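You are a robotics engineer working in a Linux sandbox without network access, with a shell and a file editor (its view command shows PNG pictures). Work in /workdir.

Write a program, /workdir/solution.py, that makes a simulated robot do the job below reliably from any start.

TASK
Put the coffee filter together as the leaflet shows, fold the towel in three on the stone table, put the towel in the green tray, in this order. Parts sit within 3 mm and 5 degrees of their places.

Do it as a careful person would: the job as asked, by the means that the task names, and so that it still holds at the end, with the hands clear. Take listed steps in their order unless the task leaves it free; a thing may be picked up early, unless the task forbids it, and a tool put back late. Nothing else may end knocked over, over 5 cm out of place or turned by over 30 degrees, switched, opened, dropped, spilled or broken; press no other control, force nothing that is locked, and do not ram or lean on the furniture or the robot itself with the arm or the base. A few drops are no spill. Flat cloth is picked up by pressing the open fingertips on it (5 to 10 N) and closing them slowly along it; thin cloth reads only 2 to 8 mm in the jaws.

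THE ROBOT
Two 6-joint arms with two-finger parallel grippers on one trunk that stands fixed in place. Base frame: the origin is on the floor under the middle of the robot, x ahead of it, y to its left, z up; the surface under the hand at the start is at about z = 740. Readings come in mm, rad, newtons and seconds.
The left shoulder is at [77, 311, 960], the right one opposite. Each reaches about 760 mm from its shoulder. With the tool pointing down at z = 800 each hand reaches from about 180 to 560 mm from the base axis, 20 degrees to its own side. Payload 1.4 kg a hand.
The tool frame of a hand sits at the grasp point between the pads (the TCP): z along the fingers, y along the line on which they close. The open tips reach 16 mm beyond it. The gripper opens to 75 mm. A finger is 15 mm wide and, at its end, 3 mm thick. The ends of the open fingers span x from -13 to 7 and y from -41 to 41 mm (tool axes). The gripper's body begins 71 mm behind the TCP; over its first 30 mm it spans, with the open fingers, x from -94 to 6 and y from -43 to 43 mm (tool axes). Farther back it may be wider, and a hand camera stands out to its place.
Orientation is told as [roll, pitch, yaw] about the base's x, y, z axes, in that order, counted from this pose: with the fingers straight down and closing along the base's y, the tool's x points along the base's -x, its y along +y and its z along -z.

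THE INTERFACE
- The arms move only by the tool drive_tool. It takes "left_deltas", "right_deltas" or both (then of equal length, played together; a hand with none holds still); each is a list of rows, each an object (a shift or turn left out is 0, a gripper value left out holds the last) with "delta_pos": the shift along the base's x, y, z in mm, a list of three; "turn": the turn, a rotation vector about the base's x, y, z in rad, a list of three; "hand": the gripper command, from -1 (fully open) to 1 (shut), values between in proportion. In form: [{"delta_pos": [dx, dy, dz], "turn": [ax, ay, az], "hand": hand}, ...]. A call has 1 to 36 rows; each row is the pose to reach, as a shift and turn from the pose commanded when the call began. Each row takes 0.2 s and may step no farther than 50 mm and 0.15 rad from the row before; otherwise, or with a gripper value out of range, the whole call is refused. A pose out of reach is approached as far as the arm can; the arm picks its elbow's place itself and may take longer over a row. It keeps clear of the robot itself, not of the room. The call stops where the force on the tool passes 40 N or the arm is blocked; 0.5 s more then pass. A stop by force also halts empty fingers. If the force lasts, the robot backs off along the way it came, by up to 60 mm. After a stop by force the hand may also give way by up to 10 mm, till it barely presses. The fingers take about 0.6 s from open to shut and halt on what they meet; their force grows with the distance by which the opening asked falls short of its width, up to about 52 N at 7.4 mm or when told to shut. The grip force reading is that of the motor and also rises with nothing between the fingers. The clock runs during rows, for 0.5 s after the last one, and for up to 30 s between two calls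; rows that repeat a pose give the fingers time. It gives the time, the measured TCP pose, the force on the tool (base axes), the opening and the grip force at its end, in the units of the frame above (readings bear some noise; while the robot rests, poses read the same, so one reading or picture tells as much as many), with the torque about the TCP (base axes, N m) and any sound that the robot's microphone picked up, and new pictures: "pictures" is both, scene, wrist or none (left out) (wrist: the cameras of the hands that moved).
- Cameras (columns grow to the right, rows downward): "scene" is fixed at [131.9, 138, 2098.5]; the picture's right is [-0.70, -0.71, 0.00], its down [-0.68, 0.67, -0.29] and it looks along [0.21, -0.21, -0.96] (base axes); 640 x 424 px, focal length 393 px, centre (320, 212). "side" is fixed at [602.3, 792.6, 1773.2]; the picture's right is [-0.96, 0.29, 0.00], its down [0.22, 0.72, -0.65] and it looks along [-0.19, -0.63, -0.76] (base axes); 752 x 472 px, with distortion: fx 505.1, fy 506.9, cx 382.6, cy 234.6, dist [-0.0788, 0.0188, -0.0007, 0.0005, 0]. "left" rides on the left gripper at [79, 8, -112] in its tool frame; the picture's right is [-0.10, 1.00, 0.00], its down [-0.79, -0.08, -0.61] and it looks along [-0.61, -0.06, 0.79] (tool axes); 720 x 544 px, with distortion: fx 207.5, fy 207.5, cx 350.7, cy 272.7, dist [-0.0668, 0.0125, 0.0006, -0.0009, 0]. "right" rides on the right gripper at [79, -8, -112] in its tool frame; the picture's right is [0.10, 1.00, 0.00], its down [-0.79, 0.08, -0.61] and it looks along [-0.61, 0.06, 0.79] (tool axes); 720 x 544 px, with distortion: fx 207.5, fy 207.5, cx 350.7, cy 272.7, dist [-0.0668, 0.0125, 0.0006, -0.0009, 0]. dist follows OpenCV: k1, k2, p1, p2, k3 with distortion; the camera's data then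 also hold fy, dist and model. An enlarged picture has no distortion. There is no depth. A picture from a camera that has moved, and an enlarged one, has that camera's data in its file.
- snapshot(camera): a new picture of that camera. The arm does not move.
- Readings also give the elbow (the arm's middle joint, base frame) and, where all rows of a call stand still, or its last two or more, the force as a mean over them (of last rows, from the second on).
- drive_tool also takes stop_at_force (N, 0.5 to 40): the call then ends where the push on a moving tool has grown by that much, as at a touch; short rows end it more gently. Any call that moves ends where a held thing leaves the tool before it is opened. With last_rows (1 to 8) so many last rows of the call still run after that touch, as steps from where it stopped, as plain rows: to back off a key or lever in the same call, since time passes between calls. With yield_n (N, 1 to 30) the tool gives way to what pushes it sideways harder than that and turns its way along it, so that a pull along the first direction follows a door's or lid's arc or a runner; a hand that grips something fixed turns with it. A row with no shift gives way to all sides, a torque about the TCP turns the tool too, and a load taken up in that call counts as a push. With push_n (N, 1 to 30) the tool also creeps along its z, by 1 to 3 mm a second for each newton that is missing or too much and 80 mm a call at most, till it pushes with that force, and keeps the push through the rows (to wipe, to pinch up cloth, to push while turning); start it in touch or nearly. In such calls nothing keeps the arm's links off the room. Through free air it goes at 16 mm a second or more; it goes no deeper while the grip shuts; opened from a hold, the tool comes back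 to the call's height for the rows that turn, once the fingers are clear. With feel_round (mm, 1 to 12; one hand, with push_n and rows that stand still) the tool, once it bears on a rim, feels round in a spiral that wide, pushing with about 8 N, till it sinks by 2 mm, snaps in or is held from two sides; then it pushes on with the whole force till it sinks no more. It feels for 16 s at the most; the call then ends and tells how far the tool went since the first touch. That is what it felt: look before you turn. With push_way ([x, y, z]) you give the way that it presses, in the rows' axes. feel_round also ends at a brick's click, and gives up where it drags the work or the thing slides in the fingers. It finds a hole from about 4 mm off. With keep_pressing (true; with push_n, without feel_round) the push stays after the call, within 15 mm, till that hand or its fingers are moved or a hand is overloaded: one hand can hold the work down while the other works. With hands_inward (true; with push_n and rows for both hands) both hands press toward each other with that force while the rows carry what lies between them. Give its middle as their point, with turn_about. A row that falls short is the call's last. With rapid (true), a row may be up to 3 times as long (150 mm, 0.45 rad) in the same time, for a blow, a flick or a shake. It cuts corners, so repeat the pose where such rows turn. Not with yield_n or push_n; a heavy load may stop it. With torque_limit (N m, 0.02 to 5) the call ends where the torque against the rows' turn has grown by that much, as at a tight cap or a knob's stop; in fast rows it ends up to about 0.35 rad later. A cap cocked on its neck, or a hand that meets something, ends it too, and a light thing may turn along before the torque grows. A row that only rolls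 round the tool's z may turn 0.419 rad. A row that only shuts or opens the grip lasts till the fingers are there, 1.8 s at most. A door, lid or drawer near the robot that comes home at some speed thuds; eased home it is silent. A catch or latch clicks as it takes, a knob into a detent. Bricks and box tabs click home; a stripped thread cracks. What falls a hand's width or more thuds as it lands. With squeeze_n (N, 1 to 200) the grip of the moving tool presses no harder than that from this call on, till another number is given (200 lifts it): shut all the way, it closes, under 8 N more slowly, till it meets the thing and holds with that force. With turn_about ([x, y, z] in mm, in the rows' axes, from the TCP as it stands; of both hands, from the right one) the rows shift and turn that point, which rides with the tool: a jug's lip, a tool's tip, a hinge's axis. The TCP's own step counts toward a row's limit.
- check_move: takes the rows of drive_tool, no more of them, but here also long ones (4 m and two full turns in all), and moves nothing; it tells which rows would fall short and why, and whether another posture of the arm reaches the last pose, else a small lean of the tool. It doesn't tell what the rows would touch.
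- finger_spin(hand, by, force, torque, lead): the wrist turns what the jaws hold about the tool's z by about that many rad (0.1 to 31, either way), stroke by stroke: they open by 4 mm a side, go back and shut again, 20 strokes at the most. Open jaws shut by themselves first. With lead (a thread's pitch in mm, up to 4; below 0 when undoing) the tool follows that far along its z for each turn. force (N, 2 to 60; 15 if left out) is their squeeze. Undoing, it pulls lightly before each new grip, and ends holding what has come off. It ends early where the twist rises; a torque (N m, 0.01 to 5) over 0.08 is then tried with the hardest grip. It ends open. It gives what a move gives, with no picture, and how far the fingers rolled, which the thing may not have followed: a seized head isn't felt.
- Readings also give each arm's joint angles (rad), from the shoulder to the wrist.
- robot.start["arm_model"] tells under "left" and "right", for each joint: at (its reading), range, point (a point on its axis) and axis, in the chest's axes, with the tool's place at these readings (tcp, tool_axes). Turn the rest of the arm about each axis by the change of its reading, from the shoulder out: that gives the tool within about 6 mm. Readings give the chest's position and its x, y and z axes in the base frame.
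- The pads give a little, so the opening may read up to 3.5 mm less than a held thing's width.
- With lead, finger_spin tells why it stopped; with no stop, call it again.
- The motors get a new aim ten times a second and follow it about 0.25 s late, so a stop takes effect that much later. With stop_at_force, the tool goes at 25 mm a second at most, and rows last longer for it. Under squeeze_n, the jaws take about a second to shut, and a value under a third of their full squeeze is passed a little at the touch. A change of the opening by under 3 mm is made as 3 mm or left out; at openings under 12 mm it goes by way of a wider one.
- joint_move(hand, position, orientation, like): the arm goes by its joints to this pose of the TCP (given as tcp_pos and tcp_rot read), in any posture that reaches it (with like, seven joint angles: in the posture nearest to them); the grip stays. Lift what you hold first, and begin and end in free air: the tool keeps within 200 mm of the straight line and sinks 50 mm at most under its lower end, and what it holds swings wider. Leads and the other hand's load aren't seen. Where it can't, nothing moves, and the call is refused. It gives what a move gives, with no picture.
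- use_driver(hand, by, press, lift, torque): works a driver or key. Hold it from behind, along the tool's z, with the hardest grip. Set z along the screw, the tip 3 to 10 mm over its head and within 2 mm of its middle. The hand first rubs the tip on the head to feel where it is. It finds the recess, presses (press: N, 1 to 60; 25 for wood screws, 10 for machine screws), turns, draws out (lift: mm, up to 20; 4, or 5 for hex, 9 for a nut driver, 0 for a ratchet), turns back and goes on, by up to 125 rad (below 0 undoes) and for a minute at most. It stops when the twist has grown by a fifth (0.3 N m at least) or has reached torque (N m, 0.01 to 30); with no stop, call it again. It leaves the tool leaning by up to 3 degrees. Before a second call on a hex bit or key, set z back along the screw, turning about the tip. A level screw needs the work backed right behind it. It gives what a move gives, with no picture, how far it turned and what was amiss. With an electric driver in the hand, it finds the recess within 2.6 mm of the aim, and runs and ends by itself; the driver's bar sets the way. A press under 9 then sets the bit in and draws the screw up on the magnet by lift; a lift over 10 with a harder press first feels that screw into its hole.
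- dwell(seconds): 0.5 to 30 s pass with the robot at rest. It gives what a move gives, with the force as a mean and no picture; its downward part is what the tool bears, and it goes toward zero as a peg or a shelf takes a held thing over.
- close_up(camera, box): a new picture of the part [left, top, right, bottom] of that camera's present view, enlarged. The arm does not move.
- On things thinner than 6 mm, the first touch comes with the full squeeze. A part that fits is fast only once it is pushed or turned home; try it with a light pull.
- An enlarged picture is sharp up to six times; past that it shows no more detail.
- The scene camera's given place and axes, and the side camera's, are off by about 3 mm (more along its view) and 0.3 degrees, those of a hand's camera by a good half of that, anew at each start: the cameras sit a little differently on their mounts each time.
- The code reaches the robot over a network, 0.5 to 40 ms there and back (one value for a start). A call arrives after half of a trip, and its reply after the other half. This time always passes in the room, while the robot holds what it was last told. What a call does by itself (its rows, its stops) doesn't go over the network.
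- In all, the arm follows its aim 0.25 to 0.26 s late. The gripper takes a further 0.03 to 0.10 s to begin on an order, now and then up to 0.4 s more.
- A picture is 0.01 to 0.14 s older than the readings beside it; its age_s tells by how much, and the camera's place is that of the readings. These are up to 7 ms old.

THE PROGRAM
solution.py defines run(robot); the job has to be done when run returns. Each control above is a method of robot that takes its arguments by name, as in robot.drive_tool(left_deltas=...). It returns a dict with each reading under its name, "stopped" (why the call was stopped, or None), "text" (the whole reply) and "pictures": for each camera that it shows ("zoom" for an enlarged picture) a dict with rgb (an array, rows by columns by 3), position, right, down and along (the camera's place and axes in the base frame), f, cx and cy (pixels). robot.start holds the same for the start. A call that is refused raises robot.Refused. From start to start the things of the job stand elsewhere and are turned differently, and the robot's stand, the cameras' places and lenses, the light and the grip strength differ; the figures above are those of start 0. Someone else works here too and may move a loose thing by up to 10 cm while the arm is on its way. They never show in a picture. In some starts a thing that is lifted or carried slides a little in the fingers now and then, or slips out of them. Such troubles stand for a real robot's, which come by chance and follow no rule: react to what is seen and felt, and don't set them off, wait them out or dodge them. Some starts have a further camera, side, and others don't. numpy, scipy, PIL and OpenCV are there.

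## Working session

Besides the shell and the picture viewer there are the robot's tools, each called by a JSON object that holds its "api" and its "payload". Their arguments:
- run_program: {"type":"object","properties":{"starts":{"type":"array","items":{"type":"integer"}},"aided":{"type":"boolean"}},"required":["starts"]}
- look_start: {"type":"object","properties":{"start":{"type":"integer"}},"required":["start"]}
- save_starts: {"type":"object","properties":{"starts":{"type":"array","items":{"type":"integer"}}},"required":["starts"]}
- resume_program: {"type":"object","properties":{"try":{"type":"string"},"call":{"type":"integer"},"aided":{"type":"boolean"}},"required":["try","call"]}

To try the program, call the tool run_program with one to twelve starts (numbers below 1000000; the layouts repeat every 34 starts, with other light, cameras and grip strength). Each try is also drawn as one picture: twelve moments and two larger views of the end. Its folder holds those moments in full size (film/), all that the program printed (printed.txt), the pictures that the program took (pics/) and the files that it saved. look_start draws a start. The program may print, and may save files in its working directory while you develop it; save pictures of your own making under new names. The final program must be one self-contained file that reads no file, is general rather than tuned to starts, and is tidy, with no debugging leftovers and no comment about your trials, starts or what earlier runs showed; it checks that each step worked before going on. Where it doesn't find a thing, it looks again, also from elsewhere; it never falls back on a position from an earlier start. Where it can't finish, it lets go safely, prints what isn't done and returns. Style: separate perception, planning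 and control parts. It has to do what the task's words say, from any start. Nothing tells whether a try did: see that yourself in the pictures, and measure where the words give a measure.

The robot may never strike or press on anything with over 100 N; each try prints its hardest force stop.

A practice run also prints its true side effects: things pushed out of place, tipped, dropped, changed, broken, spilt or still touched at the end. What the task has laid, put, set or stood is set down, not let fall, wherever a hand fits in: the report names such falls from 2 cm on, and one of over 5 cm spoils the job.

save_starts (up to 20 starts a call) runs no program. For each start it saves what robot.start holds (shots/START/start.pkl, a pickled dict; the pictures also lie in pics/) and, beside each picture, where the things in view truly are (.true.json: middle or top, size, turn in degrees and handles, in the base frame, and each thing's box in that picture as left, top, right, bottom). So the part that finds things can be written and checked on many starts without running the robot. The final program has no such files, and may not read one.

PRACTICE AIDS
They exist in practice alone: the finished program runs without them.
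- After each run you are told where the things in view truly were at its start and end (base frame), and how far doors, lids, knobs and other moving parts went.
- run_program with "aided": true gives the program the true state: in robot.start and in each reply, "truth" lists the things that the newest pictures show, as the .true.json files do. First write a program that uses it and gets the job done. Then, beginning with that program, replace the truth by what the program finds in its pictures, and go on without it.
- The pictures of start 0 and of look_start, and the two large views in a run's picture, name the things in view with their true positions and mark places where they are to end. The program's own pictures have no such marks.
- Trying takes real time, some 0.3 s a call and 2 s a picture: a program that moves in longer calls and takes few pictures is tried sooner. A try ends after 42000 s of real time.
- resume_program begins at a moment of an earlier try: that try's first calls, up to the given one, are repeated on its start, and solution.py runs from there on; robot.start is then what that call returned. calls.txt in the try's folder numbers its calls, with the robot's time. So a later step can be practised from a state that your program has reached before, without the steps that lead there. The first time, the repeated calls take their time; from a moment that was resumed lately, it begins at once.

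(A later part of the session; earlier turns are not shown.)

```bash
cd /workdir && cat src/g_control.py src/h_job.py src/k_cloth.py
```

```text
# ======================================================================== control

class Arm:
    """One arm: its readings, its true pose and an estimate of the pose last commanded."""

    FRICTION = np.array([0.0015, 0.005, 0.003, 0.013, 0.011, 0.013])

    def __init__(self, side, start):
        self.side, self.sign = side, 1.0 if side == "left" else -1.0
        self.kinematics = Kinematics(start["arm_model"][side], start["chest position"], start["chest axes"])
        self.errors = ArmErrors(self.kinematics)
        self.lean, self.lead, self.unsure = np.zeros(6), np.zeros(6), True
        self.read(start)
        self.aim = self.pose

    def read(self, reply):
        self.joints = np.array(reply[self.side + "_joint angles"], float)[Kinematics.JOINTS]
        self.read_pose = (np.array(reply[self.side + "_tcp_pos"], float), attitude(*reply[self.side + "_tcp_rot"]))
        self.opening = float(reply[self.side + "_opening"])
        self.force = np.array(reply[self.side + "_contact_force"], float)

    @property
    def angles(self):
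        return self.joints + self.errors.shift(self.joints, self.lean)

    @property
    def pose(self):
        return self.kinematics.forward(self.angles)

    def reaches(self, position, axes, margin=0.08):
        """For each pose, whether all joints keep this margin to the ends of their ranges."""
        q = self.kinematics.inverse(position, axes) - self.errors.values[:6]
        low, high = self.kinematics.limits.T
        bent = q[..., 2] > self.kinematics.straight_elbow + 0.2 + 2.5 * margin
        return bent & np.all((q > low + margin) & (q < high - margin), axis=-1)

    def angles_for(self, position, axes):
        """The true joint angles for a pose, with the fingers leaning outward where only that reaches."""
        hinge = at(-left_of(heading(self.kinematics.bearing(position))), 0)
        choices = Rotation.from_rotvec(np.arange(0.0, 1.0, 0.02)[:, None] * hinge).as_matrix() @ axes
        good = self.reaches(position, choices, 0.0)
        if not good.any():
            raise Failure(f"the {self.side} hand cannot reach {np.round(position).tolist()}")
        return self.kinematics.inverse(position, choices[good.argmax()])

    def reading_for(self, angles, lean):
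        return angles - self.errors.shift(angles - self.errors.values[:6], lean)

    def least_tilt(self, point, yaw, own=np.zeros(3), margin=0.08):
        """The least outward tilt at which the tool's point own reaches each point; inf if none does."""
        tilts = np.arange(0.0, 1.55, 0.05)
        axes = attitude(0.0, -tilts, np.asarray(yaw)[..., None])
        good = self.reaches(np.asarray(point)[..., None, :] - axes @ own, axes, margin)
        return np.where(good.any(-1), tilts[good.argmax(-1)], np.inf)

    def commands(self, path, reversal):
        """Joint commands along a path, each led by the friction that the joint will meet."""
        q, lean, lead, plan = self.angles, self.lean, self.lead, []
        for position, axes, _ in path:
            goal = self.angles_for(position, axes)
            new_lean = np.clip(lean + (goal - q) / (0.001 + 0.15 * self.FRICTION), -1, 1)
            lead = lead + reversal * (new_lean - lean) * self.FRICTION
            q, lean = goal, new_lean
            plan.append((self.reading_for(goal, lean) + lead, lean))
        return plan

    def arrived(self, command, lean, moved, plain):
        """Update the friction estimate after a call that ended at this command."""
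        expected = lean * self.FRICTION
        surprise = command - self.joints - expected
        odd = not plain or np.any(abs(surprise) > 0.02 + self.FRICTION)
        self.lean = lean
        self.lead = expected if odd or self.unsure else expected + np.where(moved, 0.5, 1.0) * surprise
        self.unsure = odd


def line(start, position=None, axes=None, opening=None, step=40.0, count=None):
    """Waypoints (position, axes, opening) on the straight way from start."""
    position = start[0] if position is None else np.asarray(position, float)
    turn = np.zeros(3) if axes is None else rotvec(axes @ start[1].T)
    count = count or int(max(1, np.ceil(norm(position - start[0]) / step), np.ceil(norm(turn) / 0.12)))
    return [(start[0] + (position - start[0]) * i / count, rotation(turn * i / count) @ start[1], opening)
            for i in range(1, count + 1)]


def through(start, poses, step=40.0):
    """Waypoints from start through poses given as (position, axes) or (position, axes, opening)."""
    path = []
    for pose in poses:
        path += line(path[-1] if path else start, *pose, step=step)
    return path


def stretched(path, count):
    """The same path in count waypoints."""
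    poses = []
    for u in np.linspace(0, len(path) - 1, count + 1)[1:]:
        (p0, r0, _), (p1, r1, opening) = path[int(u)], path[int(np.ceil(u))]
        poses.append((p0 + (p1 - p0) * (u % 1), rotation(rotvec(r1 @ r0.T) * (u % 1)) @ r0, opening))
    return poses


class Rig:
    """The robot's arms and cameras, in true poses."""

    def __init__(self, robot):
        self.robot = robot
        self.arms = {side: Arm(side, robot.start) for side in SIDES}
        self.scene_error = np.zeros(6)
        self.lenses = {name: View(robot.start["pictures"][name]) for name in SIDES + ("scene",)}
        for side, arm in self.arms.items():
            position, axes = arm.read_pose
            self.lenses[side] = self.lenses[side].moved(axes.T, -axes.T @ position)
        self.stopped, self.cut_short, self.still = None, False, True

    def take(self, reply):
        for arm in self.arms.values():
            arm.read(reply)
        self.cut_short = bool(reply["stopped"]) or "stopped in row" in reply["text"]
        self.stopped, self.still = reply["stopped"], False

    def rest(self):
        """Let the arms come to rest, so that a picture fits the readings."""
        if not self.still:
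            self.take(self.robot.dwell(seconds=0.5))
            self.still = True

    @staticmethod
    def rows(arm, commands, openings):
        p0, r0 = arm.kinematics.forward(arm.joints + arm.lead)
        rows = []
        for command, opening in zip(commands, openings):
            position, axes = arm.kinematics.forward(command)
            rows.append({"delta_pos": (position - p0).tolist(), "turn": rotvec(axes @ r0.T).tolist()})
            if opening is not None:
                rows[-1]["hand"] = float(np.clip(1 - 2 * opening / FULL_OPENING, -1, 1))
        return rows

    def schedule(self, paths, reversal):
        """For each arm (command, lean, opening) per row, with steps that are too long divided."""
        count = max(len(path) for path in paths.values())
        plans, parts = {}, np.ones(count, int)
        for side, path in paths.items():
            arm = self.arms[side]
            path = path + path[-1:] * (count - len(path))
            plans[side] = [(arm.joints + arm.lead, arm.lean, None)] + [
                (command, lean, point[2]) for (command, lean), point in zip(arm.commands(path, reversal), path)]
            poses = [arm.kinematics.forward(entry[0]) for entry in plans[side]]
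            for i, ((p0, r0), (p1, r1)) in enumerate(zip(poses, poses[1:])):
                size = max(norm(p1 - p0) / 49, norm(rotvec(r1 @ r0.T)) / 0.147)
                parts[i] = max(parts[i], 1 if size < 1 else np.ceil(1.2 * size))
        return {side: [(a[0] + (b[0] - a[0]) * (k + 1) / n, b[1], b[2])
                       for a, b, n in zip(plan, plan[1:], parts) for k in range(n)] for side, plan in plans.items()}

    def play(self, paths, reversal=1.0, **options):
        """Move the hands along their paths together; tells whether they got to the ends."""
        plans = self.schedule(paths, reversal)
        count, whole = len(next(iter(plans.values()))), True
        size = int(np.ceil(count / np.ceil(count / 36)))
        for first in range(0, count, size):
            chunks = {side: plan[first:first + size] for side, plan in plans.items()}
            before = {side: self.arms[side].joints for side in chunks}
            rows = {side + "_deltas": self.rows(self.arms[side], [c[0] for c in chunk], [c[2] for c in chunk])
                    for side, chunk in chunks.items()}
            self.take(self.robot.drive_tool(**rows, **options))
            for side, chunk in chunks.items():
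                arm = self.arms[side]
                gaps = [norm(entry[0] - arm.joints) for entry in chunk]
                short = self.cut_short or norm(arm.kinematics.forward(chunk[-1][0])[0] - arm.read_pose[0]) > 25
                command, lean, _ = chunk[int(np.argmin(gaps))] if short else chunk[-1]
                arm.arrived(command, lean, abs(arm.joints - before[side]) > 0.003, not short)
                whole &= not short
            if not whole:
                break
        for side, path in paths.items():
            self.arms[side].aim = path[-1][:2] if whole else self.arms[side].pose
        return whole

    def move(self, side, position=None, axes=None, opening=None, step=40.0, **options):
        return self.play({side: line(self.arms[side].aim, position, axes, opening, step)}, **options)

    def move_all(self, poses, step=40.0, **options):
        """Take several hands through their poses, in step with each other from pose to pose."""
        paths = {side: [] for side in poses}
        for goals in zip(*poses.values()):
            starts = {side: paths[side][-1] if paths[side] else self.arms[side].aim for side in poses}
            count = max(len(line(starts[side], *goal, step=step)) for side, goal in zip(poses, goals))
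            for side, goal in zip(poses, goals):
                paths[side] += line(starts[side], *goal, count=count)
        return self.play(paths, **options)

    def settle(self, poses, tolerance=1.5, tries=3):
        """Work off what friction has left between the hands and their poses."""
        for _ in range(tries):
            paths = {}
            for side, (position, axes) in poses.items():
                p, r = self.arms[side].pose
                if norm(p - position) > tolerance or norm(rotvec(r @ axes.T)) > 0.012 * tolerance:
                    self.arms[side].unsure = True
                    self.arms[side].lead = self.arms[side].lean * Arm.FRICTION
                    paths[side] = line((p, r), position, axes, step=15.0)
            if not paths:
                break
            self.play(paths, reversal=0.75)

    def shift(self, side, way, **options):
        """Move a hand by this much from where it truly is, without turning it."""
        start = self.arms[side].pose
        return self.play({side: line(start, start[0] + way, step=10.0)}, **options)

    def nudge(self, side, own, goal, tolerance, tries=4):
        """Bring the tool's point own to the goal with the three stiff joints alone."""
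        arm = self.arms[side]
        for attempt in range(tries):
            self.rest()
            position, axes, points, hinges = arm.kinematics.chain(arm.angles)
            point = position + axes @ own
            if norm((goal - point) * [1, 1, 0.6]) < tolerance:
                break
            step = np.linalg.solve(np.cross(hinges[:3], point - points[:3]).T, goal - point)
            self.play({side: [(*arm.kinematics.forward(arm.angles + np.r_[step, 0, 0, 0]), None)]},
                      reversal=0.7 if attempt == 0 else 0.35)

    def stand(self, openings, **options):
        """Work the fingers through these openings (None holds) with no step of the arms."""
        rows = {side + "_deltas": [{} if w is None else {"hand": float(np.clip(1 - 2 * w / FULL_OPENING, -1, 1))}
                                   for w in widths] for side, widths in openings.items()}
        self.take(self.robot.drive_tool(**rows, **options))
        if "push_n" in options:
            for side in openings:
                arm = self.arms[side]
                arm.aim, arm.unsure = arm.pose, True

    def is_clear(self, paths):
        """Whether the robot itself finds these paths free and in reach."""
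        rows = {}
        for side, path in paths.items():
            arm = self.arms[side]
            commands = [command for command, _ in arm.commands(path[::-1][::1 + len(path) // 36][::-1], 0.0)]
            rows[side + "_deltas"] = self.rows(arm, commands, [None] * len(commands))
        return "short" not in self.robot.check_move(**rows)["text"]

    def true_view(self, camera, view):
        if camera == "scene":
            return correct_scene(view, self.scene_error)
        arm = self.arms[camera]
        return arm.errors.correct(view, arm.joints, arm.lean)

    def lens(self, camera):
        """A camera as it now truly stands, without a new picture."""
        if camera == "scene":
            return self.true_view(camera, self.lenses[camera])
        position, axes = self.arms[camera].read_pose
        return self.true_view(camera, self.lenses[camera].moved(axes, position))

    def raw_picture(self, camera):
        self.rest()
        return View(self.robot.snapshot(camera=camera)["pictures"][camera])

    def picture(self, camera):
        return self.true_view(camera, self.raw_picture(camera))

    def close_up(self, camera, points):
        """An enlarged picture that holds these points, as far as the camera sees them."""
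        self.rest()
        lens = self.lens(camera)
        pixels = np.clip(lens.project(points), 0, lens.size)
        low, high = pixels.min(0), pixels.max(0)
        half = lens.size * np.clip(np.max((high - low) / lens.size), 1 / 6, 0.95) / 2
        middle = np.clip((low + high) / 2, half, lens.size - half)
        box = [int(round(v)) for v in np.r_[middle - half, middle + half]]
        return self.true_view(camera, View(self.robot.close_up(camera=camera, box=box)["pictures"]["zoom"]))


def around(point, radius):
    """Points that bound a ball."""
    return np.asarray(point, float) + radius * np.r_[np.eye(3), -np.eye(3)]


# ======================================================================== the job: common steps

SAFE_Z = TRAVEL_Z + FINGERTIP[2]


class Bench:
    """The rig and what is known of the table."""

    def __init__(self, rig):
        self.rig = rig
        self.slabs, self.posts, self.table_colours = {}, [], {}

    @property
    def room(self):
        return Room(self.slab("tray"), self.slab("board"), self.posts)

    def slab(self, name):
        return Rect(self.slabs[name][:2], self.slabs[name][2], *SLABS[name][0])

    def rest_pose(self, side):
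        arm = self.rig.arms[side]
        return at(arm.kinematics.base + [115, 30 * arm.sign], 1030), attitude(0.0, -0.35, 0.0)

    def way_up(self, side):
        """A pose straight above the hand, clear of all that stands on the table."""
        arm = self.rig.arms[side]
        position, axes = arm.aim
        if position[2] >= SAFE_Z:
            return position, axes
        return np.array([max(position[0], 270.0), position[1], SAFE_Z]), axes

    def park(self, sides=SIDES):
        """Draw the hands back over the platform, out of the scene camera's view of the table."""
        sides = [side for side in sides if norm(self.rig.arms[side].aim[0] - self.rest_pose(side)[0]) > 20]
        if sides:
            self.rig.move_all({side: [self.way_up(side), self.rest_pose(side)] for side in sides}, step=46.0)

    def survey_poses(self, side):
        """Varied hand poses from which the camera sees the tray and the board."""
        arm = self.rig.arms[side]
        middle = np.mean([place[:2] for place in self.slabs.values()], axis=0)
        bearing = np.clip(arm.kinematics.bearing(middle), -0.85, 0.85)
        poses = []
        for swing, reach, z, tilt, turn in ((0.0, 290, 960, 0.05, 0.35), (-0.45, 330, 885, 0.0, -0.3),
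                                            (-0.4, 420, 900, 0.0, 0.6), (-0.15, 510, 930, 0.4, 0.9),
                                            (0.1, 490, 940, 0.35, -0.1), (0.15, 400, 885, -0.1, -0.4),
                                            (0.1, 340, 900, 0.0, 0.8)):
            direction = bearing - arm.sign * swing
            position = at(arm.kinematics.base + reach * heading(direction), z)
            position[0] = max(position[0], 280.0)
            yaw = direction + arm.sign * turn
            tilt = max(tilt, arm.least_tilt(position, yaw, margin=0.15))
            if tilt < 1.0:
                poses.append((position, attitude(0.0, -tilt, yaw)))
        return poses

    def calibrate(self):
        """Find the tray and the board, and with them the errors of the arms and the scene camera."""
        rig = self.rig
        self.park()
        scene = rig.raw_picture("scene")
        self.slabs = {name: find_slab(scene, name) for name in SLABS}
        shots = []
        for side in SIDES:
            arm = rig.arms[side]
            for pose in self.survey_poses(side):
                rig.move(side, *pose, step=46.0)
                view = rig.raw_picture(side)
                shots.append((view, side, arm.joints, arm.lean))
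            self.table_colours[side] = np.median([table_colour(shot[0]) for shot in shots if shot[1] == side], axis=0)
            self.park([side])
        self.table_colours["scene"] = table_colour(scene)
        errors, rig.scene_error, self.slabs, misfit = calibrate(
            {side: arm.kinematics for side, arm in rig.arms.items()}, [scene], shots, self.slabs)
        for side, arm in rig.arms.items():
            arm.errors = errors[side]
            arm.aim = arm.pose
        return misfit, scene, shots


# ======================================================================== control: cloth

class ClothHands:
    """Pinching and carrying cloth."""

    def __init__(self, bench):
        self.bench, self.rig, self.arms = bench, bench.rig, bench.rig.arms

    def tip(self, side):
        position, axes = self.arms[side].pose
        return position + axes @ FINGERTIP

    def stance(self, side):
        return stance(self.tip(side), self.tip(side)[2], yaw_of(self.arms[side].aim[1]))

    def span(self):
        return norm(self.tip("left") - self.tip("right"))

    def holding(self, sides):
        return [side for side in sides if 0.6 < self.arms[side].opening < 28]

    def carry(self, ways, step=40.0, openings=None, best_tilt=0.1, **options):
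        """Follow the ways, also after the cloth has slipped; tells whether the hands got to the ends."""
        route = Route(self.bench.room, self.arms, ways, step, best_tilt)
        if route.lack > Route.MARGIN:
            raise Failure("there is no clear way for the hands")
        paths = route.paths(openings)
        for _ in range(4):
            if self.rig.play(paths, **options):
                return True
            if self.rig.stopped or not self.rig.cut_short:
                break
            gaps = sum(np.linalg.norm([p for p, _, _ in path] - self.arms[side].pose[0], axis=1)
                       for side, path in paths.items())
            paths = {side: path[int(gaps.argmin()):] for side, path in paths.items()}
        return False

    def close(self, pinches, push=7.0, squeeze=15.0):
        """Press the open fingertips down and close them slowly along the cloth."""
        self.rig.settle({side: self.arms[side].aim for side in pinches}, 2.0, 1)
        widths = {side: [pinch.width] * 3 + list(np.linspace(pinch.width, 0, 8)[1:]) for side, pinch in pinches.items()}
        for _ in range(4):
            self.rig.stand(widths, push_n=push, push_way=[0, 0, -1], squeeze_n=squeeze)
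            if not self.rig.cut_short:
                break
            widths = {side: [0.0, 0.0] for side in pinches}

    def pinch(self, pinches):
        """Make the pinches; gives the hands that then hold cloth."""
        if self.carry({side: pinch.way() for side, pinch in pinches.items()}, (45.0, 40.0, 14.0),
                      {side: pinch.width for side, pinch in pinches.items()}):
            self.close(pinches)
        return self.holding(pinches)

    def let_go(self, sides, width=45.0):
        self.rig.stand({side: [width] * 2 for side in sides})
        self.carry({side: [stance(self.tip(side), z, yaw_of(self.arms[side].aim[1]))
                           for z in (self.tip(side)[2] + 25, max(TRAVEL_Z, self.tip(side)[2] + 30))]
                    for side in sides}, (15.0, 45.0))
```

```bash
cd /workdir && cat src/m_towel_job.py dev/harness.py dev/cl0.py dev/cl1.py dev/tw.py dev/e16.py dev/e11.py dev/z_wrap.py dev/mk.sh
```

```text
# ======================================================================== the job: the towel

class TowelJob:
    """Open the towel, fold it in three and lay it in the tray."""

    SPAN = TOWEL_WIDTH - 2 * Pinch.BITE

    def __init__(self, bench):
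        self.bench, self.rig = bench, bench.rig
        self.hands = ClothHands(bench)
        bench.park()
        self.planner = TowelPlanner(bench.room, self.rig)

    def look(self, camera="scene", middle=None, half=330.0):
        room = self.bench.room
        middle = self.planner.lane.point(-110, 0) if middle is None else middle
        view = self.rig.close_up(camera, around(at(middle, TABLE_Z), half))
        return Cloth(view, middle, half, lambda xy: (room.table.distance(xy) > 25) | (room.board.distance(xy) < 4))

    def look_closely(self, side, xy):
        """The cloth round a place, as the camera of a free hand shows it."""
        arm = self.rig.arms[side]
        spots = (xy + arm.sign * aside * self.planner.lane.across - back * heading(arm.kinematics.bearing(xy))
                 for aside, back in ((50, 0), (90, 30), (130, 70), (170, 110)))
        way = self.planner.first_fit(({side: [stance(spot, TRAVEL_Z, arm.kinematics.bearing(spot))]} for spot in spots),
                                     60.0)
        self.hands.carry(way, 45.0, best_tilt=0.35)
        return self.look(side, xy, 150.0)

    def take(self, pinches):
        """Pinch, trying a hand that misses once more; lets go of all if one stays empty."""
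        held = self.hands.pinch(pinches)
        missed = {side: pinch for side, pinch in pinches.items() if side not in held}
        if missed:
            self.hands.let_go(missed)
            held += self.hands.pinch(missed)
        if len(held) < len(pinches):
            self.planner.missed += [pinch.edge.point for side, pinch in pinches.items() if side not in held]
            self.hands.let_go(pinches)
        return len(held) == len(pinches)

    def gather(self, z, span):
        self.hands.carry(self.planner.gather({side: self.hands.stance(side) for side in SIDES}, z, span))
        return len(self.hands.holding(SIDES)) == 2

    def pull_taut(self, most):
        """Draw the hands apart till the cloth between them pulls; gives their distance."""
        z = self.hands.tip("left")[2]
        self.hands.carry(self.planner.abreast([(-90, 0, z, self.hands.span() + 12)]))
        self.hands.carry(self.planner.abreast([(-90, 0, z, most)]), 5.0, stop_at_force=6.0)
        return self.hands.span() - 6

    def put_down(self):
        """Lay what the hands hold in the middle of the lane and let go."""
        sides, planner = self.hands.holding(SIDES), self.planner
        if len(sides) == 2:
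            self.hands.carry(planner.abreast([(-200, 0, TABLE_Z + 150, 220), (-170, 0, TABLE_Z + 25, 220)]))
        elif sides:
            self.bench.park([OTHER[sides[0]]])
            self.hands.carry(planner.alone(sides[0], [(-240, 60, TABLE_Z + 130), (-220, 20, TABLE_Z + 25)]))
        if sides:
            self.hands.let_go(sides)
        return False

    def take_tail(self, holder):
        """Let the towel hang from one hand and take its lowest corner with the other."""
        side = OTHER[holder]
        self.bench.park([side])
        way = self.planner.tail_way(holder)
        start = self.hands.stance(holder)
        self.hands.carry({holder: [np.r_[start[:2], max(start[2], TABLE_Z + 200), start[3:]]] + way[holder]})
        if not self.hands.holding([holder]):
            return False
        first, last = way[holder][0][:2], way[holder][-1][:2]
        cloth = self.look_closely(side, first + 0.2 * (last - first))
        if not cloth.tips:
            return False
        tail = cloth.tip(unit(first - last))
        pinch = (tail.point - last) @ unit(first - last) > 150 and self.planner.pinch_at(side, tail)
        return bool(pinch) and self.take({side: pinch})

    def take_hem(self, cloth):
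        """Get both corners of a short edge into the hands, by way of the towel's diagonal."""
        holder, pinch = self.planner.first_pinch(cloth)
        if not self.take({holder: pinch}):
            return False
        for _ in range(3):
            if not (self.take_tail(holder) and self.gather(TABLE_Z + 400, 230.0)):
                return False
            span = self.pull_taut(500.0)
            if len(self.hands.holding(SIDES)) < 2:
                return False
            if span > 400:
                break
            self.hands.carry(self.planner.abreast([(-90, 0, HANG_Z, 220)]))
            self.hands.let_go([holder])
            holder = OTHER[holder]
        else:
            return False
        lane = self.planner.lane
        self.hands.carry(self.planner.points_way(span))
        self.hands.let_go(["right"])
        expected = self.hands.tip("left")[:2] + 175 * lane.along - 130 * lane.across
        cloth = self.look_closely("right", expected)
        near = np.linalg.norm(cloth.points - expected - 30 * lane.across, axis=1) < 130
        pinch = near.any() and self.planner.pinch_at("right", cloth.tip(unit(lane.along + 0.3 * lane.across), near))
        return bool(pinch) and self.take({"right": pinch}) and self.gather(TABLE_Z + 400, 200.0)

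    def first_fold(self, span):
        """Hang the towel from the hem in the hands, lay two thirds down and turn the last third back over them."""
        planner = self.planner
        self.hands.carry(planner.abreast([(along, 0, z, span) for along, z in (
            (30, HANG_Z), (-10, HANG_Z - 35), (-2 * THIRD - 10, TABLE_Z + THIRD - 15))]))
        hems = self.look().hems()
        far = hem_frame(hems[0]) if hems else planner.lane
        self.hands.carry(planner.abreast([(along, 0, z, span) for along, z in (
            (-2 * THIRD + 50, TABLE_Z + 100), (-THIRD - Pinch.INSET - 30, TABLE_Z + 45),
            (-THIRD - Pinch.INSET, TABLE_Z + 10))], far), 25.0)
        whole = len(self.hands.holding(SIDES)) == 2
        self.hands.let_go(SIDES)
        return whole

    def second_fold(self, hem):
        planner, far = self.planner, hem_frame(hem)
        pinches = planner.hem_pinches(hem)
        if not pinches or not self.take(pinches):
            return False
        self.hands.carry(planner.abreast([(along, 0, z, self.SPAN) for along, z in (
            (-Pinch.INSET - 15, TABLE_Z + 40), (-THIRD / 2 - 10, TABLE_Z + 90), (-THIRD, TABLE_Z + 112),
            (-1.5 * THIRD, TABLE_Z + 92), (-2 * THIRD + Pinch.INSET + 25, TABLE_Z + 45),
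            (-2 * THIRD + Pinch.INSET + 8, TABLE_Z + 14))], far), 25.0)
        whole = len(self.hands.holding(SIDES)) == 2
        self.hands.let_go(SIDES)
        return whole


def hem_frame(hem):
    """A frame in the middle of a short edge that points out of the cloth."""
    left, right = (edge.point for edge in hem)
    outward = -left_of(unit(left - right))
    return Rect((left + right) / 2 + STRIPE_INSET * outward, angle_of(outward), 0, 0)


# ---- development harness
import os, sys, time, pickle
np.set_printoptions(precision=1,suppress=True,linewidth=170)
def start_no(): return int(os.getcwd().split('_start')[1].split('_')[0])
def _register():
    import types
    m=types.ModuleType(__name__); m.__dict__.update(globals()); sys.modules[__name__]=m
class Spy:
    def __init__(s,robot):
        _register()
        s.r=robot; s.start=robot.start; s.Refused=robot.Refused; s.n=0; s.t0=time.time(); s.t=0
        s.truth={t['name']:t for t in robot.start.get('truth',[])}
        sys.stdout=open('log.txt','w',buffering=1)
    def __getattr__(s,name):
        if name.startswith('__'): raise AttributeError(name)
        def call(**kw):
            r=getattr(s.r,name)(**kw); s.n+=1; s.last=r; s.t=r.get('time_s',s.t)
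            for t in r.get('truth',[]): s.truth[t['name']]=t
            notes=[l for l in r.get('text','').split('\n') if not l.startswith(('time_s','left_','right_','chest','left joints allow','right joints allow','taken','every row')) and 'of its own' not in l and l.strip()]
            if name=='drive_tool':
                print('#%d t=%.0f/%.0f'%(s.n,s.t,time.time()-s.t0),*['%s[%d] %s F%s op %s'%(h[0],len(kw[h+'_deltas']),r[h+'_tcp_pos'],r[h+'_contact_force'],r[h+'_opening']) for h in SIDES if h+'_deltas' in kw],{k:v for k,v in kw.items() if 'deltas' not in k} or '',*[n[:220] for n in notes])
            elif notes and name!='dwell': print('#%d'%s.n,name,*[n[:220] for n in notes])
            return r
        return call
def checkpoint(obj,rig,name):
    spy=rig.robot; rig.stand({'left':[None]}); rig.robot=None
    pickle.dump((obj,spy.n,spy.truth),open('ck_%s.pkl'%name,'wb')); rig.robot=spy; print('CHECKPOINT',name,spy.n)
def restore(robot,run,name):
    _register()
    obj,n,truth=pickle.load(open('/workdir/runs/%s_start%d/ck_%s.pkl'%(run,start_no(),name),'rb'))
    spy=Spy(robot); spy.n=n; spy.truth=truth; obj.rig.robot=spy; return obj
def side_view(spy,P,rad):
    if not hasattr(Spy,'sv'): Spy.sv=View(spy.start['pictures']['side'] if 'side' in spy.start.get('pictures',{}) else spy.snapshot(camera='side')['pictures']['side'])
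    v=Spy.sv; u=v.project(np.array(P,float)); h=v.size*np.clip(2*rad*v.focal[0]/norm(v.position-P)/v.size[1],1/6,.95)/2; u=np.clip(u,h,v.size-h)
    spy.close_up(camera='side',box=[int(a) for a in np.r_[u-h,u+h]])
def toff(B):
    T=B.rig.robot.truth; return at((B.slabs['tray'][:2]-T['green tray']['centre'][:2]+B.slabs['board'][:2]-T['coffee filter board']['centre'][:2])/2,0)
def look(B,rad=260,park=True,tag=''):
    if park: B.park()
    spy=B.rig.robot; z=B.rig.close_up('scene',around(spy.truth['towel']['centre'],rad)); t=spy.truth['towel']; C=np.array(t['own_corners'])
    print('LOOK #%d'%spy.n,tag,C.astype(int).tolist(),[int(norm(C[i]-C[i-1])) for i in range(4)],t['lies_open'],t['top_z'],{k:v for k,v in t.items() if k not in('name','centre','corners','own_corners','lies_open','top_z','box')} or '')
    g=Grid((430,B.mid),300,1.25); im=sample(z.rgb,g.pixels(z,741))[::-1,::-1].copy(); cv2.putText(im,'%d #%d %s'%(start_no(),spy.n,tag),(5,20),0,.7,(255,255,0),2); cv2.imwrite('top_%03d.png'%spy.n,im[...,::-1])
    pickle.dump((z,t,B.slabs,toff(B)),open('look_%03d.pkl'%spy.n,'wb'))
    return C+toff(B),np.array(t['centre'])+toff(B)
def begin(robot):
    spy=Spy(robot); rig=Rig(spy); B=Bench(rig); s=start_no()
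    mis,scene,shots=B.calibrate(); pickle.dump((scene,shots,spy.truth),open('cal.pkl','wb'))
    print('CAL',{k:(len(v),round(float(np.median(v)),2)) for k,v in mis.items()},*[np.r_[np.degrees(a.errors.values[:6]),a.errors.values[6:]] for a in rig.arms.values()],B.slabs['tray'][:2]-spy.truth['green tray']['centre'][:2],B.slabs['board'][:2]-spy.truth['coffee filter board']['centre'][:2])
    B.mid=(B.slabs['tray'][1]+90+B.slabs['board'][1]-65)/2
    checkpoint(B,rig,'cal'); return B
def shot(B,H,h,tag,rad=60):
    z=B.rig.close_up(h,around(H.tip(h),rad)); im=cv2.resize(z.rgb,(360,272),interpolation=cv2.INTER_AREA); cv2.putText(im,'%s %s %.1f'%(h[0],tag,B.rig.arms[h].opening),(3,260),0,.6,(255,255,0),1); cv2.imwrite('w_%03d.png'%B.rig.robot.n,im[...,::-1])
def sshot(B,P,rad,tag):
    B.rig.rest(); side_view(B.rig.robot,P,rad); im=cv2.resize(B.rig.robot.last['pictures']['zoom']['rgb'],(433,272),interpolation=cv2.INTER_AREA)[:,36:396].copy(); cv2.putText(im,tag,(3,260),0,.6,(255,255,0),1); cv2.imwrite('w_%03d.png'%B.rig.robot.n,im[...,::-1])
def far_pair(C):
    pair=max(((0,1),(2,3)),key=lambda p:C[p[0],0]+C[p[1],0]); i,j=sorted(pair,key=lambda i:-C[i,1]); return C[i,:2],C[j,:2]
def grab(B,H,spots,**kw):
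    held=H.pinch(spots,**kw)
    for k in range(3):
        miss={h:spots[h] for h in spots if h not in held}
        if not miss: break
        print('MISS',list(miss)); H.let_go(list(miss)); held+=H.pinch(miss,**kw)
    return held
exec(open('/workdir/dev/vis.py').read())
DEV={}
def posts_from_truth(B):
    T=B.rig.robot.truth; B.posts=[(*(np.array(T[n]['centre'])+toff(B))[:2],32.,895. if 'cup' in n else 825.) for n in T if 'filter' in n and 'board' not in n and 'leaflet' not in n]
def tcorners(J): return np.array(J.rig.robot.truth['towel']['own_corners'])+toff(J.bench)
_look=TowelJob.look
def dev_look(self,camera='scene',*a,**k):
    c=_look(self,camera,*a,**k); spy=self.rig.robot; v=self.rig.true_view(camera,View(spy.last['pictures']['zoom'])); t=spy.truth['towel']; C=tcorners(self)
    im,P0=draw_cloth(c,v,''); f=441/len(im); im=cv2.resize(im,(441,441)); P=lambda p:tuple(int(a*f) for a in P0(p))
    cv2.putText(im,'%d #%d %s %s o%.2f'%(start_no(),spy.n,camera[0],getattr(self,'tag',''),t['lies_open']),(4,432),0,.8,(255,255,255),2)
    for i,p in enumerate(C): cv2.putText(im,str(i),P(p),0,.7,(255,0,255),2)
    TowelJob.im=(im,P,'top_%03d.png'%spy.n); cv2.imwrite(TowelJob.im[2],im[...,::-1])
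    print('LOOK #%d'%spy.n,camera,getattr(self,'tag',''),np.c_[self.planner.lane.local(C),C[:,2]-740].astype(int).tolist(),[int(norm(C[i]-C[i-1])) for i in range(4)],t['lies_open'],t['top_z'],'hems',len(c.hems()))
    pickle.dump((v,t,self.bench.slabs,toff(self.bench),c.grid.origin,c.grid.count),open('look_%03d.pkl'%spy.n,'wb'))
    return c
TowelJob.look=dev_look
_pinch=ClothHands.pinch
def dev_pinch(self,pinches):
    im,P,f=TowelJob.im
    for h,p in pinches.items():
        d=left_of(heading(p.yaw))*p.width/2; cv2.line(im,P(p.xy-d),P(p.xy+d),(0,0,0),3); cv2.putText(im,h[0].upper(),P(p.xy+d),0,.8,(0,0,0),2)
    cv2.imwrite(f,im[...,::-1]); held=_pinch(self,pinches)
    for h,p in pinches.items():
        print('PINCH',h,'flat' if p.edge.flat else 'tip','b%d w%d'%(p.edge.breadth,p.width),'op',self.arms[h].opening,'tilt %.2f'%np.arccos(-self.arms[h].aim[1][2,2]),'err',np.r_[(self.tip(h)[:2]-p.xy)@np.c_[heading(p.yaw),left_of(heading(p.yaw))],self.tip(h)[2]-740])
        if DEV.get('shots') and p.edge.flat: shot(self.bench,self,h,'',45)
    return held
ClothHands.pinch=dev_pinch
def side_top(J,tag,P=None,rad=330):
    B=J.bench; B.rig.rest(); side_view(B.rig.robot,at(J.planner.lane.point(-90,0),930) if P is None else P,rad); im=B.rig.robot.last['pictures']['zoom']['rgb']; w=im.shape[1]; im=cv2.resize(im[:,w//2-236:w//2+236],(441,441))
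    im=np.clip(im*1.3,0,255).astype(np.uint8); cv2.putText(im,'%d #%d %s'%(start_no(),B.rig.robot.n,tag),(4,432),0,.8,(255,255,255),2); cv2.imwrite('top_%03d.png'%B.rig.robot.n,im[...,::-1])
_taut=TowelJob.pull_taut
def dev_taut(self,most):
    s=_taut(self,most); st=self.rig.stopped; side_top(self,'taut %d'%s); C=tcorners(self)
    print('TAUT',int(s),bool(st),{h:(int(np.linalg.norm(C-self.hands.tip(h),axis=1).argmin()),int(np.linalg.norm(C-self.hands.tip(h),axis=1).min()),self.rig.arms[h].opening) for h in SIDES}); return s
TowelJob.pull_taut=dev_taut
_arr=Arm.arrived; STIFF=[]
def dev_arr(self,command,lean,moved,plain):
    _arr(self,command,lean,moved,plain)
    if plain and hasattr(Spy,'cur'): r=Spy.cur.last; STIFF.append((self.side,command,self.joints,r[self.side+'_contact_force'],r[self.side+'_wrist_torque']))
Arm.arrived=dev_arr
def wshot(J,h,tag):
    v=J.rig.picture(h); spy=J.rig.robot; C=tcorners(J); im=np.clip(v.rgb*1.2,0,255).astype(np.uint8)[::-1,::-1].copy()
    pickle.dump((v,C,{s:J.rig.arms[s].pose for s in SIDES},J.bench.table_colours[h],J.bench.slabs),open('air_%03d.pkl'%spy.n,'wb'))
    for i,p in enumerate(C): u=v.size-1-v.project(p); cv2.putText(im,str(i),(int(u[0]),int(u[1])),0,.6,(0,0,255),2)
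    im=cv2.resize(im[:,88:632],(441,441),interpolation=cv2.INTER_AREA); cv2.putText(im,'%d #%d %s'%(start_no(),spy.n,tag),(4,432),0,.8,(255,255,255),2); cv2.imwrite('top_%03d.png'%spy.n,im[...,::-1])
def state(J,h,tag):
    C=tcorners(J); t=J.hands.tip(h); d=np.linalg.norm(C-t,axis=1); y=yaw_of(J.rig.arms[h].aim[1]); F=np.c_[heading(y),left_of(heading(y))]
    print('HANG',tag,h,'op',J.rig.arms[h].opening,'near',d.argmin(),int(d.min()),np.c_[(C-t)[:,:2]@F,(C-t)[:,2]].astype(int).tolist()); return C,d
def air(J,h,point,yaws,deep):
    H=J.hands; arm=J.rig.arms[h]
    for yaw in yaws:
        d=at(heading(yaw),0); way={h:[stance(p,p[2],yaw) for p in (point-120*d,point-50*d,point+deep*d)]}
        if Route(J.bench.room,J.rig.arms,way,40.,1.2).lack<=0: break
    else: print('AIR none'); return False
    print('AIR yaw',round(float(yaw-yaws[0]),2))
    H.carry({h:way[h][:1]},45.,{h:75.},1.2); J.rig.settle({h:arm.aim},4.,1); wshot(J,h,'pre')
    H.carry({h:way[h][1:]},25.,{h:75.},1.2); wshot(J,h,'at'); J.rig.stand({h:[0.]*2},squeeze_n=25.); J.rig.picture(h); state(J,h,'grasped')
    return bool(H.holding([h]))
def run(robot):
    B=begin(robot); rig=B.rig; Spy.cur=rig.robot; posts_from_truth(B); J=TowelJob(B); H=J.hands; P=J.planner; c=J.look()
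    ends=sorted([e for e in c.ends if e.bare>.5],key=lambda e:-(e.bare+.002*e.stripe+P.lane.local(e.point)[1]/200))
    h='left'; pinch=next(filter(None,(P.pinch_at(h,e) for e in ends)),None)
    if pinch is None: h,pinch=P.first_pinch(c)
    print('HEMSIDE',np.sign(-pinch.edge.outward@left_of(heading(pinch.yaw))))
    if not J.take({h:pinch}): return
    for k in range(3):
        o=OTHER[h]; arm=rig.arms[h]; xy=P.lane.point(-90,0); b=arm.kinematics.bearing(xy); xy=arm.kinematics.base+heading(b)*min(norm(xy-arm.kinematics.base),490); st=H.stance(h)
        H.carry({h:[np.r_[st[:2],max(st[2],940),st[3:]],stance(xy,1275,b)]},best_tilt=1.); rig.take(rig.robot.dwell(seconds=1.0))
        if not H.holding([h]): print('LOST'); return
        side_top(J,'hang',at(xy,1020),300); C,d=state(J,h,'hang'); bo=rig.arms[o].kinematics.bearing(xy)
        for turn in (-.7,.3):
            y=bo+turn*rig.arms[h].sign; H.carry({o:[stance(xy-200*heading(y),1090,y)]},45.,{o:75.},.55); wshot(J,o,'view')
        i=d.argmin()
        if d.min()<60 and C[:,2].min()<1275-420:
            checkpoint(B,rig,'corner'); Bc=C[i^1]; want=wrap(angle_of(xy-Bc[:2])-bo); print('PARTNER r %d want %.2f'%(norm(Bc[:2]-xy),want))
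            turn=np.clip(want,-1.0,1.0); rest=np.clip(turn-want,-.5,.5)
            if abs(rest)>.05:
                H.carry({h:[stance(xy,1275,b+rest)]},best_tilt=1.); rig.take(rig.robot.dwell(seconds=1.0)); wshot(J,o,'turned'); C,d=state(J,h,'turned'); Bc=C[i^1]; want=wrap(angle_of(xy-Bc[:2])-bo); turn=np.clip(want,-1.1,1.1); print('want %.2f'%want)
            if air(J,o,Bc+[0,0,12],[bo+turn*f for f in (1,.8,.6,.3,0)],32):
                H.carry({o:[np.r_[H.tip(o)[:2]-60*heading(H.stance(o)[3]),1060,H.stance(o)[3:]]]},best_tilt=1.)
                H.carry(P.abreast([(-30,0,1190,235)])); side_top(J,'hem'); state(J,h,'hem'); state(J,o,'hem'); J.tag='held'; J.first_fold(235); B.park(); J.tag='f1'; J.look()
            return
        tail=C[C[:,2].argmin()]
        if tail[2]>900: H.carry({h:[stance(xy,1275-(tail[2]-880),b)]},best_tilt=1.); wshot(J,o,'low'); C=tcorners(J); tail=C[C[:,2].argmin()]
        if not air(J,o,at(tail,max(tail[2]+22,825)),[bo+t for t in (0,.3,-.3,.6,-.6)],30): return
        rig.stand({h:[60.]*2}); st=H.stance(h); H.carry({h:[np.r_[st[:2]-90*heading(st[3]),st[2:]]]},best_tilt=1.); B.park([h]); h=o
def run(robot):
    B=begin(robot); rig=B.rig; Spy.cur=rig.robot; posts_from_truth(B); J=TowelJob(B); DEV['shots']=1
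    for k in range(4):
        pickle.dump(STIFF,open('stiff.pkl','wb'))
        J.tag='s%d'%k; B.park(); c=J.look()
        hems=[h for h in c.hems() if J.planner.hem_pinches(h)]
        if hems and k and J.clean:
            checkpoint(B,rig,'f1'); J.second_fold(hems[0]); B.park(); J.tag='f2'; J.look(); checkpoint(B,rig,'f2'); return
        J.clean=bool(hems)
        if hems:
            checkpoint(B,rig,'hem')
            if J.take(J.planner.hem_pinches(hems[0])) and J.gather(1000,J.SPAN): J.tag='held'; J.first_fold(J.SPAN)
            else: J.clean=False; J.put_down()
        elif J.take_hem(c): J.tag='held'; J.first_fold(J.pull_taut(300))
        else: J.put_down()
    B.park(); J.tag='end'; J.look()

_run=run
def run(robot):
    import traceback
    try: _run(robot)
    except Exception: print('EXC',traceback.format_exc())
#!/bin/bash
# usage: mk.sh [dev files...] -> solution.py = src/*.py + dev files
cd /workdir/dev; if [ $# -gt 0 ]; then cat $(LC_ALL=C ls ../src/*.py) "$@" z_wrap.py; else cat $(LC_ALL=C ls ../src/*.py); fi > /workdir/solution.py; python3 -m py_compile /workdir/solution.py
```

```bash
cd /workdir && ls runs | sed 's/_start.*//' | uniq -c | tr '\n' ' '; for r in 017 018 019; do for d in runs/${r}_start*; do [ -f $d/log.txt ] && { echo "== $d"; grep -E "^(PINCH|TAUT|EXC|.*Failure)" $d/log.txt | cut -c1-110 | head -14; }; done; done 2>/dev/null | head -120; cat dev/tops.sh dev/S.py dev/vis.py dev/off.py dev/t10.py dev/ed.py
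```

```text
      1 003       1 004       4 005       4 006       3 007       4 008       1 009       2 010       3 011       4 012       1 013       1 014       1 015      12 016      10 017       3 018       6 019       6 020      12 021       1 022      12 023      10 024 == runs/017_start0
PINCH left tip b45 w48 op 16.4 tilt 0.12 err [-1.  -5.1  5.9]
PINCH left tip b45 w48 op 12.2 tilt 0.14 err [ 2.8 11.9  4.5]
PINCH left tip b36 w48 op 3.4 tilt 0.14 err [  2.2 -10.7   4.1]
PINCH left tip b39 w48 op 3.1 tilt 0.11 err [1.5 1.6 5.4]
PINCH right tip b43 w48 op 2.3 tilt 0.12 err [0.8 4.6 2.5]
EXC Traceback (most recent call last):
    raise Failure("there is no clear way for the hands")
<run_path>.Failure: there is no clear way for the hands
== runs/017_start1
PINCH left tip b40 w48 op 3.2 tilt 0.14 err [ 2.3 -9.8  1.7]
PINCH left tip b55 w48 op 48.1 tilt 0.10 err [-1.7 -0.6 74.8]
PINCH left tip b55 w48 op 48.1 tilt 0.10 err [-6.5 -0.9 81.1]
PINCH left tip b46 w48 op 13.3 tilt 0.11 err [-3.   7.2  8.8]
PINCH left tip b44 w48 op 12.7 tilt 0.11 err [-2.3 -2.6  2.6]
PINCH right tip b43 w48 op 13.3 tilt 0.13 err [ 0.2  5.8 -1.7]
EXC Traceback (most recent call last):
    raise Failure("there is no clear way for the hands")
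<run_path>.Failure: there is no clear way for the hands
== runs/017_start10
PINCH right flat b40 w42 op 2.9 tilt 0.11 err [ 1.7  4.4 -2.7]
PINCH left tip b33 w62 op 3.6 tilt 0.10 err [-0.6  0.3  3.2]
PINCH left flat b40 w42 op 15.1 tilt 0.13 err [-1.  11.2  0.8]
PINCH left tip b39 w48 op 4.4 tilt 0.14 err [0.5 5.5 4.1]
PINCH right tip b43 w48 op 3.4 tilt 0.12 err [-2.3  5.5 -0.6]
TAUT 314 True {'left': (1, 25, 4.4), 'right': (3, 61, 3.1)}
== runs/017_start12
PINCH left tip b32 w62 op 2.0 tilt 0.09 err [-0.3  3.2 -2.6]
PINCH right tip b57 w48 op 5.1 tilt 0.14 err [3.5 6.9 2.1]
TAUT 490 False {'left': (3, 397, 0.4), 'right': (1, 61, 3.5)}
PINCH left flat b40 w42 op 14.0 tilt 0.20 err [-9.4  3.6  2.2]
PINCH right tip b39 w48 op 10.1 tilt 0.12 err [-2.8  6.5  1.1]
EXC Traceback (most recent call last):
    raise Failure("there is no clear way for the hands")
<run_path>.Failure: there is no clear way for the hands
== runs/017_start18
PINCH left tip b32 w62 op 12.7 tilt 0.09 err [-4.1 -7.5  0.2]
PINCH left tip b33 w62 op 3.0 tilt 0.08 err [-4.1  7.5  0.2]
PINCH left tip b33 w62 op 4.3 tilt 0.10 err [-0.   3.8  0.2]
PINCH right tip b37 w48 op 2.4 tilt 0.18 err [3.1 5.  3.8]
EXC Traceback (most recent call last):
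    raise Failure("there is no clear way for the hands")
<run_path>.Failure: there is no clear way for the hands
== runs/017_start2
PINCH left tip b38 w48 op 12.7 tilt 0.34 err [ 6.8 -3.9 -2.9]
PINCH left flat b40 w42 op 2.8 tilt 0.13 err [ 0.1 -6.9 -1.1]
PINCH right tip b35 w62 op 4.3 tilt 0.08 err [-1.   0.3 -2.4]
EXC Traceback (most recent call last):
    raise Failure("there is no clear way for the hands")
<run_path>.Failure: there is no clear way for the hands
== runs/017_start22
PINCH left tip b32 w62 op 12.4 tilt 0.09 err [-2.7 -5.8 -1.1]
PINCH left tip b39 w48 op 2.8 tilt 0.14 err [ 2.9 10.6  2.7]
PINCH left tip b26 w62 op 10.4 tilt 0.10 err [ 3.3  2.2 -1.4]
PINCH left tip b30 w62 op 3.0 tilt 0.11 err [ 2.2 -0.6 -0.7]
== runs/017_start3
PINCH left tip b43 w48 op 11.6 tilt 0.16 err [  3.8 -12.5   1.1]
PINCH left tip b49 w48 op 10.3 tilt 0.12 err [ 0.8 -9.5  0.5]
PINCH left tip b44 w48 op 2.9 tilt 0.10 err [-0.  -2.4  2.7]
PINCH left tip b43 w48 op 5.5 tilt 0.12 err [0.7 2.3 3.2]
== runs/017_start4
PINCH left tip b30 w62 op 9.7 tilt 0.11 err [ 0.5 -2.5 -2.1]
PINCH left tip b35 w62 op 8.8 tilt 0.09 err [-4.4  9.4  2.4]
EXC Traceback (most recent call last):
    raise Failure("there is no clear way for the hands")
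<run_path>.Failure: there is no clear way for the hands
== runs/017_start7
PINCH left tip b25 w62 op 3.0 tilt 0.11 err [ 1.7 -2.7 -0.8]
PINCH left tip b50 w48 op 13.2 tilt 0.10 err [-1.7  1.8  3.9]
PINCH right tip b50 w48 op 2.2 tilt 0.13 err [3.2 4.5 1.8]
TAUT 281 True {'left': (3, 14, 13.8), 'right': (1, 67, 2.2)}
PINCH left tip b40 w48 op 5.4 tilt 0.13 err [ 3.1 -3.3  4.2]
PINCH left tip b41 w48 op 2.7 tilt 0.14 err [1.6 9.7 6.4]
PINCH right tip b44 w48 op 2.7 tilt 0.22 err [3.2 8.5 5.8]
EXC Traceback (most recent call last):
    raise Failure("there is no clear way for the hands")
<run_path>.Failure: there is no clear way for the hands
== runs/018_start0
== runs/018_start1
== runs/018_start4
== runs/019_start0
== runs/019_start10
== runs/019_start13
== runs/019_start19
== runs/019_start3
== runs/019_start4
#!/bin/bash
# tops.sh RUN cols width : one row of top views per start
cd /workdir; python3 - "$@" <<'P'
import sys,glob,cv2,numpy as np
run,cols,W=sys.argv[1],int(sys.argv[2]),int(sys.argv[3]); rows=[]; sel=sys.argv[4:]
for d in sorted(glob.glob(f'runs/{run}_start*')):
    if sel and d.split('start')[1] not in sel: continue
    ims=[cv2.resize(cv2.imread(f),(W,W),interpolation=cv2.INTER_AREA) for f in sorted(glob.glob(d+'/top_*.png'))]
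    if not ims: continue
    ims+=[ims[0]*0]*(-len(ims)%cols); rows+=[np.hstack(ims[i:i+cols]) for i in range(0,len(ims),cols)]
cv2.imwrite('dev/m.png',np.vstack(rows))
P
# loads the current src modules into one namespace:  from S import *
import glob as _g, json, os, pickle, sys, time, glob
for _f in sorted(_g.glob('/workdir/src/*.py')): exec(compile(open(_f).read(),_f,'exec'),globals())
np.set_printoptions(precision=2,suppress=True,linewidth=170)
def truth(s):
    th={}
    for f in glob.glob(f'/workdir/shots/{s%34}/pics/*.true.json'):
        for t in json.load(open(f))['things']: th[t['name']]=t
    return th
def start(s): return pickle.load(open(f'/workdir/shots/{s}/start.pkl','rb'))
def loadv(f):
    f=f[:-4] if f.endswith('.png') else f
    j=f+'.json' if os.path.exists(f+'.json') else os.path.join(os.path.dirname(f),'000_'+f.split('_')[-1]+'.json')
    c=json.load(open(j)); c['rgb']=cv2.imread(f+'.png')[:,:,::-1].copy(); return View(c)
def save_montage(ims,cols,W=None,f='/workdir/dev/m.png'):
    if W: ims=[cv2.resize(i,(W,int(i.shape[0]*W/i.shape[1])),interpolation=cv2.INTER_AREA) for i in ims]
    ims=[np.dstack([i]*3) if i.ndim==2 else i for i in ims]
    H=max(i.shape[0] for i in ims); W=max(i.shape[1] for i in ims)
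    ims=[np.pad(i,((0,H-i.shape[0]),(0,W-i.shape[1]),(0,0))) for i in ims]; ims+=[ims[0]*0]*(-len(ims)%cols)
    cv2.imwrite(f,np.vstack([np.hstack(ims[i:i+cols]) for i in range(0,len(ims),cols)])[:,:,::-1])
sys.modules['<run_path>']=sys.modules[__name__]
def scatter(x,y,c,title='',W=480):
    im=np.full((W,W,3),255,np.uint8); x,y=np.asarray(x,float),np.asarray(y,float)
    if not len(x): return im
    lo=np.array([x.min(),y.min()]); hi=np.array([x.max(),y.max()])+1e-6; P=lambda a,b:(int(35+(a-lo[0])/(hi[0]-lo[0])*(W-45)),int(W-25-(b-lo[1])/(hi[1]-lo[1])*(W-50)))
    for k in (0,1):
        st=10**np.floor(np.log10(hi[k]-lo[k])); st=st/5 if (hi[k]-lo[k])/st<2 else st/2 if (hi[k]-lo[k])/st<5 else st
        for t in np.arange(np.ceil(lo[k]/st)*st,hi[k],st):
            a,b=(P(t,lo[1]),P(t,hi[1])) if k==0 else (P(lo[0],t),P(hi[0],t)); cv2.line(im,a,b,(220,220,220)); cv2.putText(im,'%g'%round(t,4),(a[0]-12,W-8) if k==0 else (0,a[1]+4),0,.4,(0,0,0))
    for a,b,k in zip(x,y,np.broadcast_to(c,x.shape)): cv2.circle(im,P(a,b),2,[(0,0,255),(255,0,0),(0,160,0),(0,0,0)][int(k)],-1)
    cv2.putText(im,title,(40,15),0,.5,(0,0,0)); return im
def draw_cloth(c,view,tag='',size=None):
    im=np.clip(sample(view.rgb,c.grid.pixels(view,742))*1.4,0,255).astype(np.uint8); n=c.grid.count
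    cv2.drawContours(im,cv2.findContours(c.mask.astype(np.uint8),cv2.RETR_EXTERNAL,cv2.CHAIN_APPROX_NONE)[0],-1,(0,255,255),1); im=im[::-1,::-1].copy()
    P=lambda p:tuple(int(round(n-1-a)) for a in c.grid.cells(p))
    for e in c.tips: cv2.line(im,P(e.point),P(e.point+e.outward*12),(0,0,255),2)
    for e in c.ends:
        col=(0,255,0) if e.corner>.6 else (255,255,0); cv2.line(im,P(e.point),P(e.point+e.outward*15),col,2); cv2.line(im,P(e.point),P(e.point+e.body*25),col,1)
        cv2.putText(im,'%d/%d%s'%(e.corner*100,e.stripe,'' if e.bare>.5 else 'c'),P(e.point+e.outward*25+[0,30]),0,.42,col,1)
    cv2.putText(im,'%s A%.2f'%(tag,c.area/420/280),(4,18),0,.6,(255,255,255),2)
    return im,P
from S import *
class R0:
    def __init__(s,st): s.start=st
def setup(s):
    T=truth(s); st=start(s); rig=Rig(R0(st)); B=Bench(rig)
    sc=View(st['pictures']['scene'])
    def slab(n,tn):
        if tn in T: return np.r_[T[tn]['centre'][:2],np.radians(T[tn]['yaw']+90)]
        return find_slab(sc,n)
    B.slabs={'tray':slab('tray','green tray'),'board':slab('board','coffee filter board')}
    for h in SIDES: rig.arms[h].aim=B.rest_pose(h)
    posts=[(*T[n]['centre'][:2],32.,895. if 'cup' in n else 825.) for n in T if 'filter' in n and 'board' not in n]
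    B.posts=posts
    return T,rig,B,sc
from S import *
import glob,pickle,sys,types
import S
sys.modules.setdefault('solution',S)
class U(pickle.Unpickler):
    def find_class(s,m,n):
        return getattr(S,n) if hasattr(S,n) and not m.startswith('numpy') else super().find_class(m,n)
def load(f): return U(open(f,'rb')).load()
if __name__=='__main__':
  for f in sorted(glob.glob('../runs/019_start*/p_*.pkl')):
    view,tc,rec,T,off,pose=load(f)
    print(f[8:],'tilt %.2f'%np.arccos(-pose[1][2,2]),[(p.kind.name,a[0],round(p.seen,2),np.round((p.centre-pose[0])@pose[1]).tolist()) for g,a,p in rec if a[0]<10])
def sub(f,a,b):
    f='/workdir/src/'+f if '/' not in f else f
    s=open(f).read(); assert s.count(a)>=1,(f,a); open(f,'w').write(s.replace(a,b))
def between(f,a,b,new):
    f='/workdir/src/'+f if '/' not in f else f
    s=open(f).read(); i=s.index(a); j=s.index(b,i) if b else len(s); open(f,'w').write(s[:i]+new+s[j:])
```

```bash
cd /workdir && ./dev/tops.sh 017 10 190 0 1 10 12 18 2 && python3 -c "
import cv2; print(cv2.imread('dev/m.png').shape)"
```

```text
(1330, 1900, 3)
```

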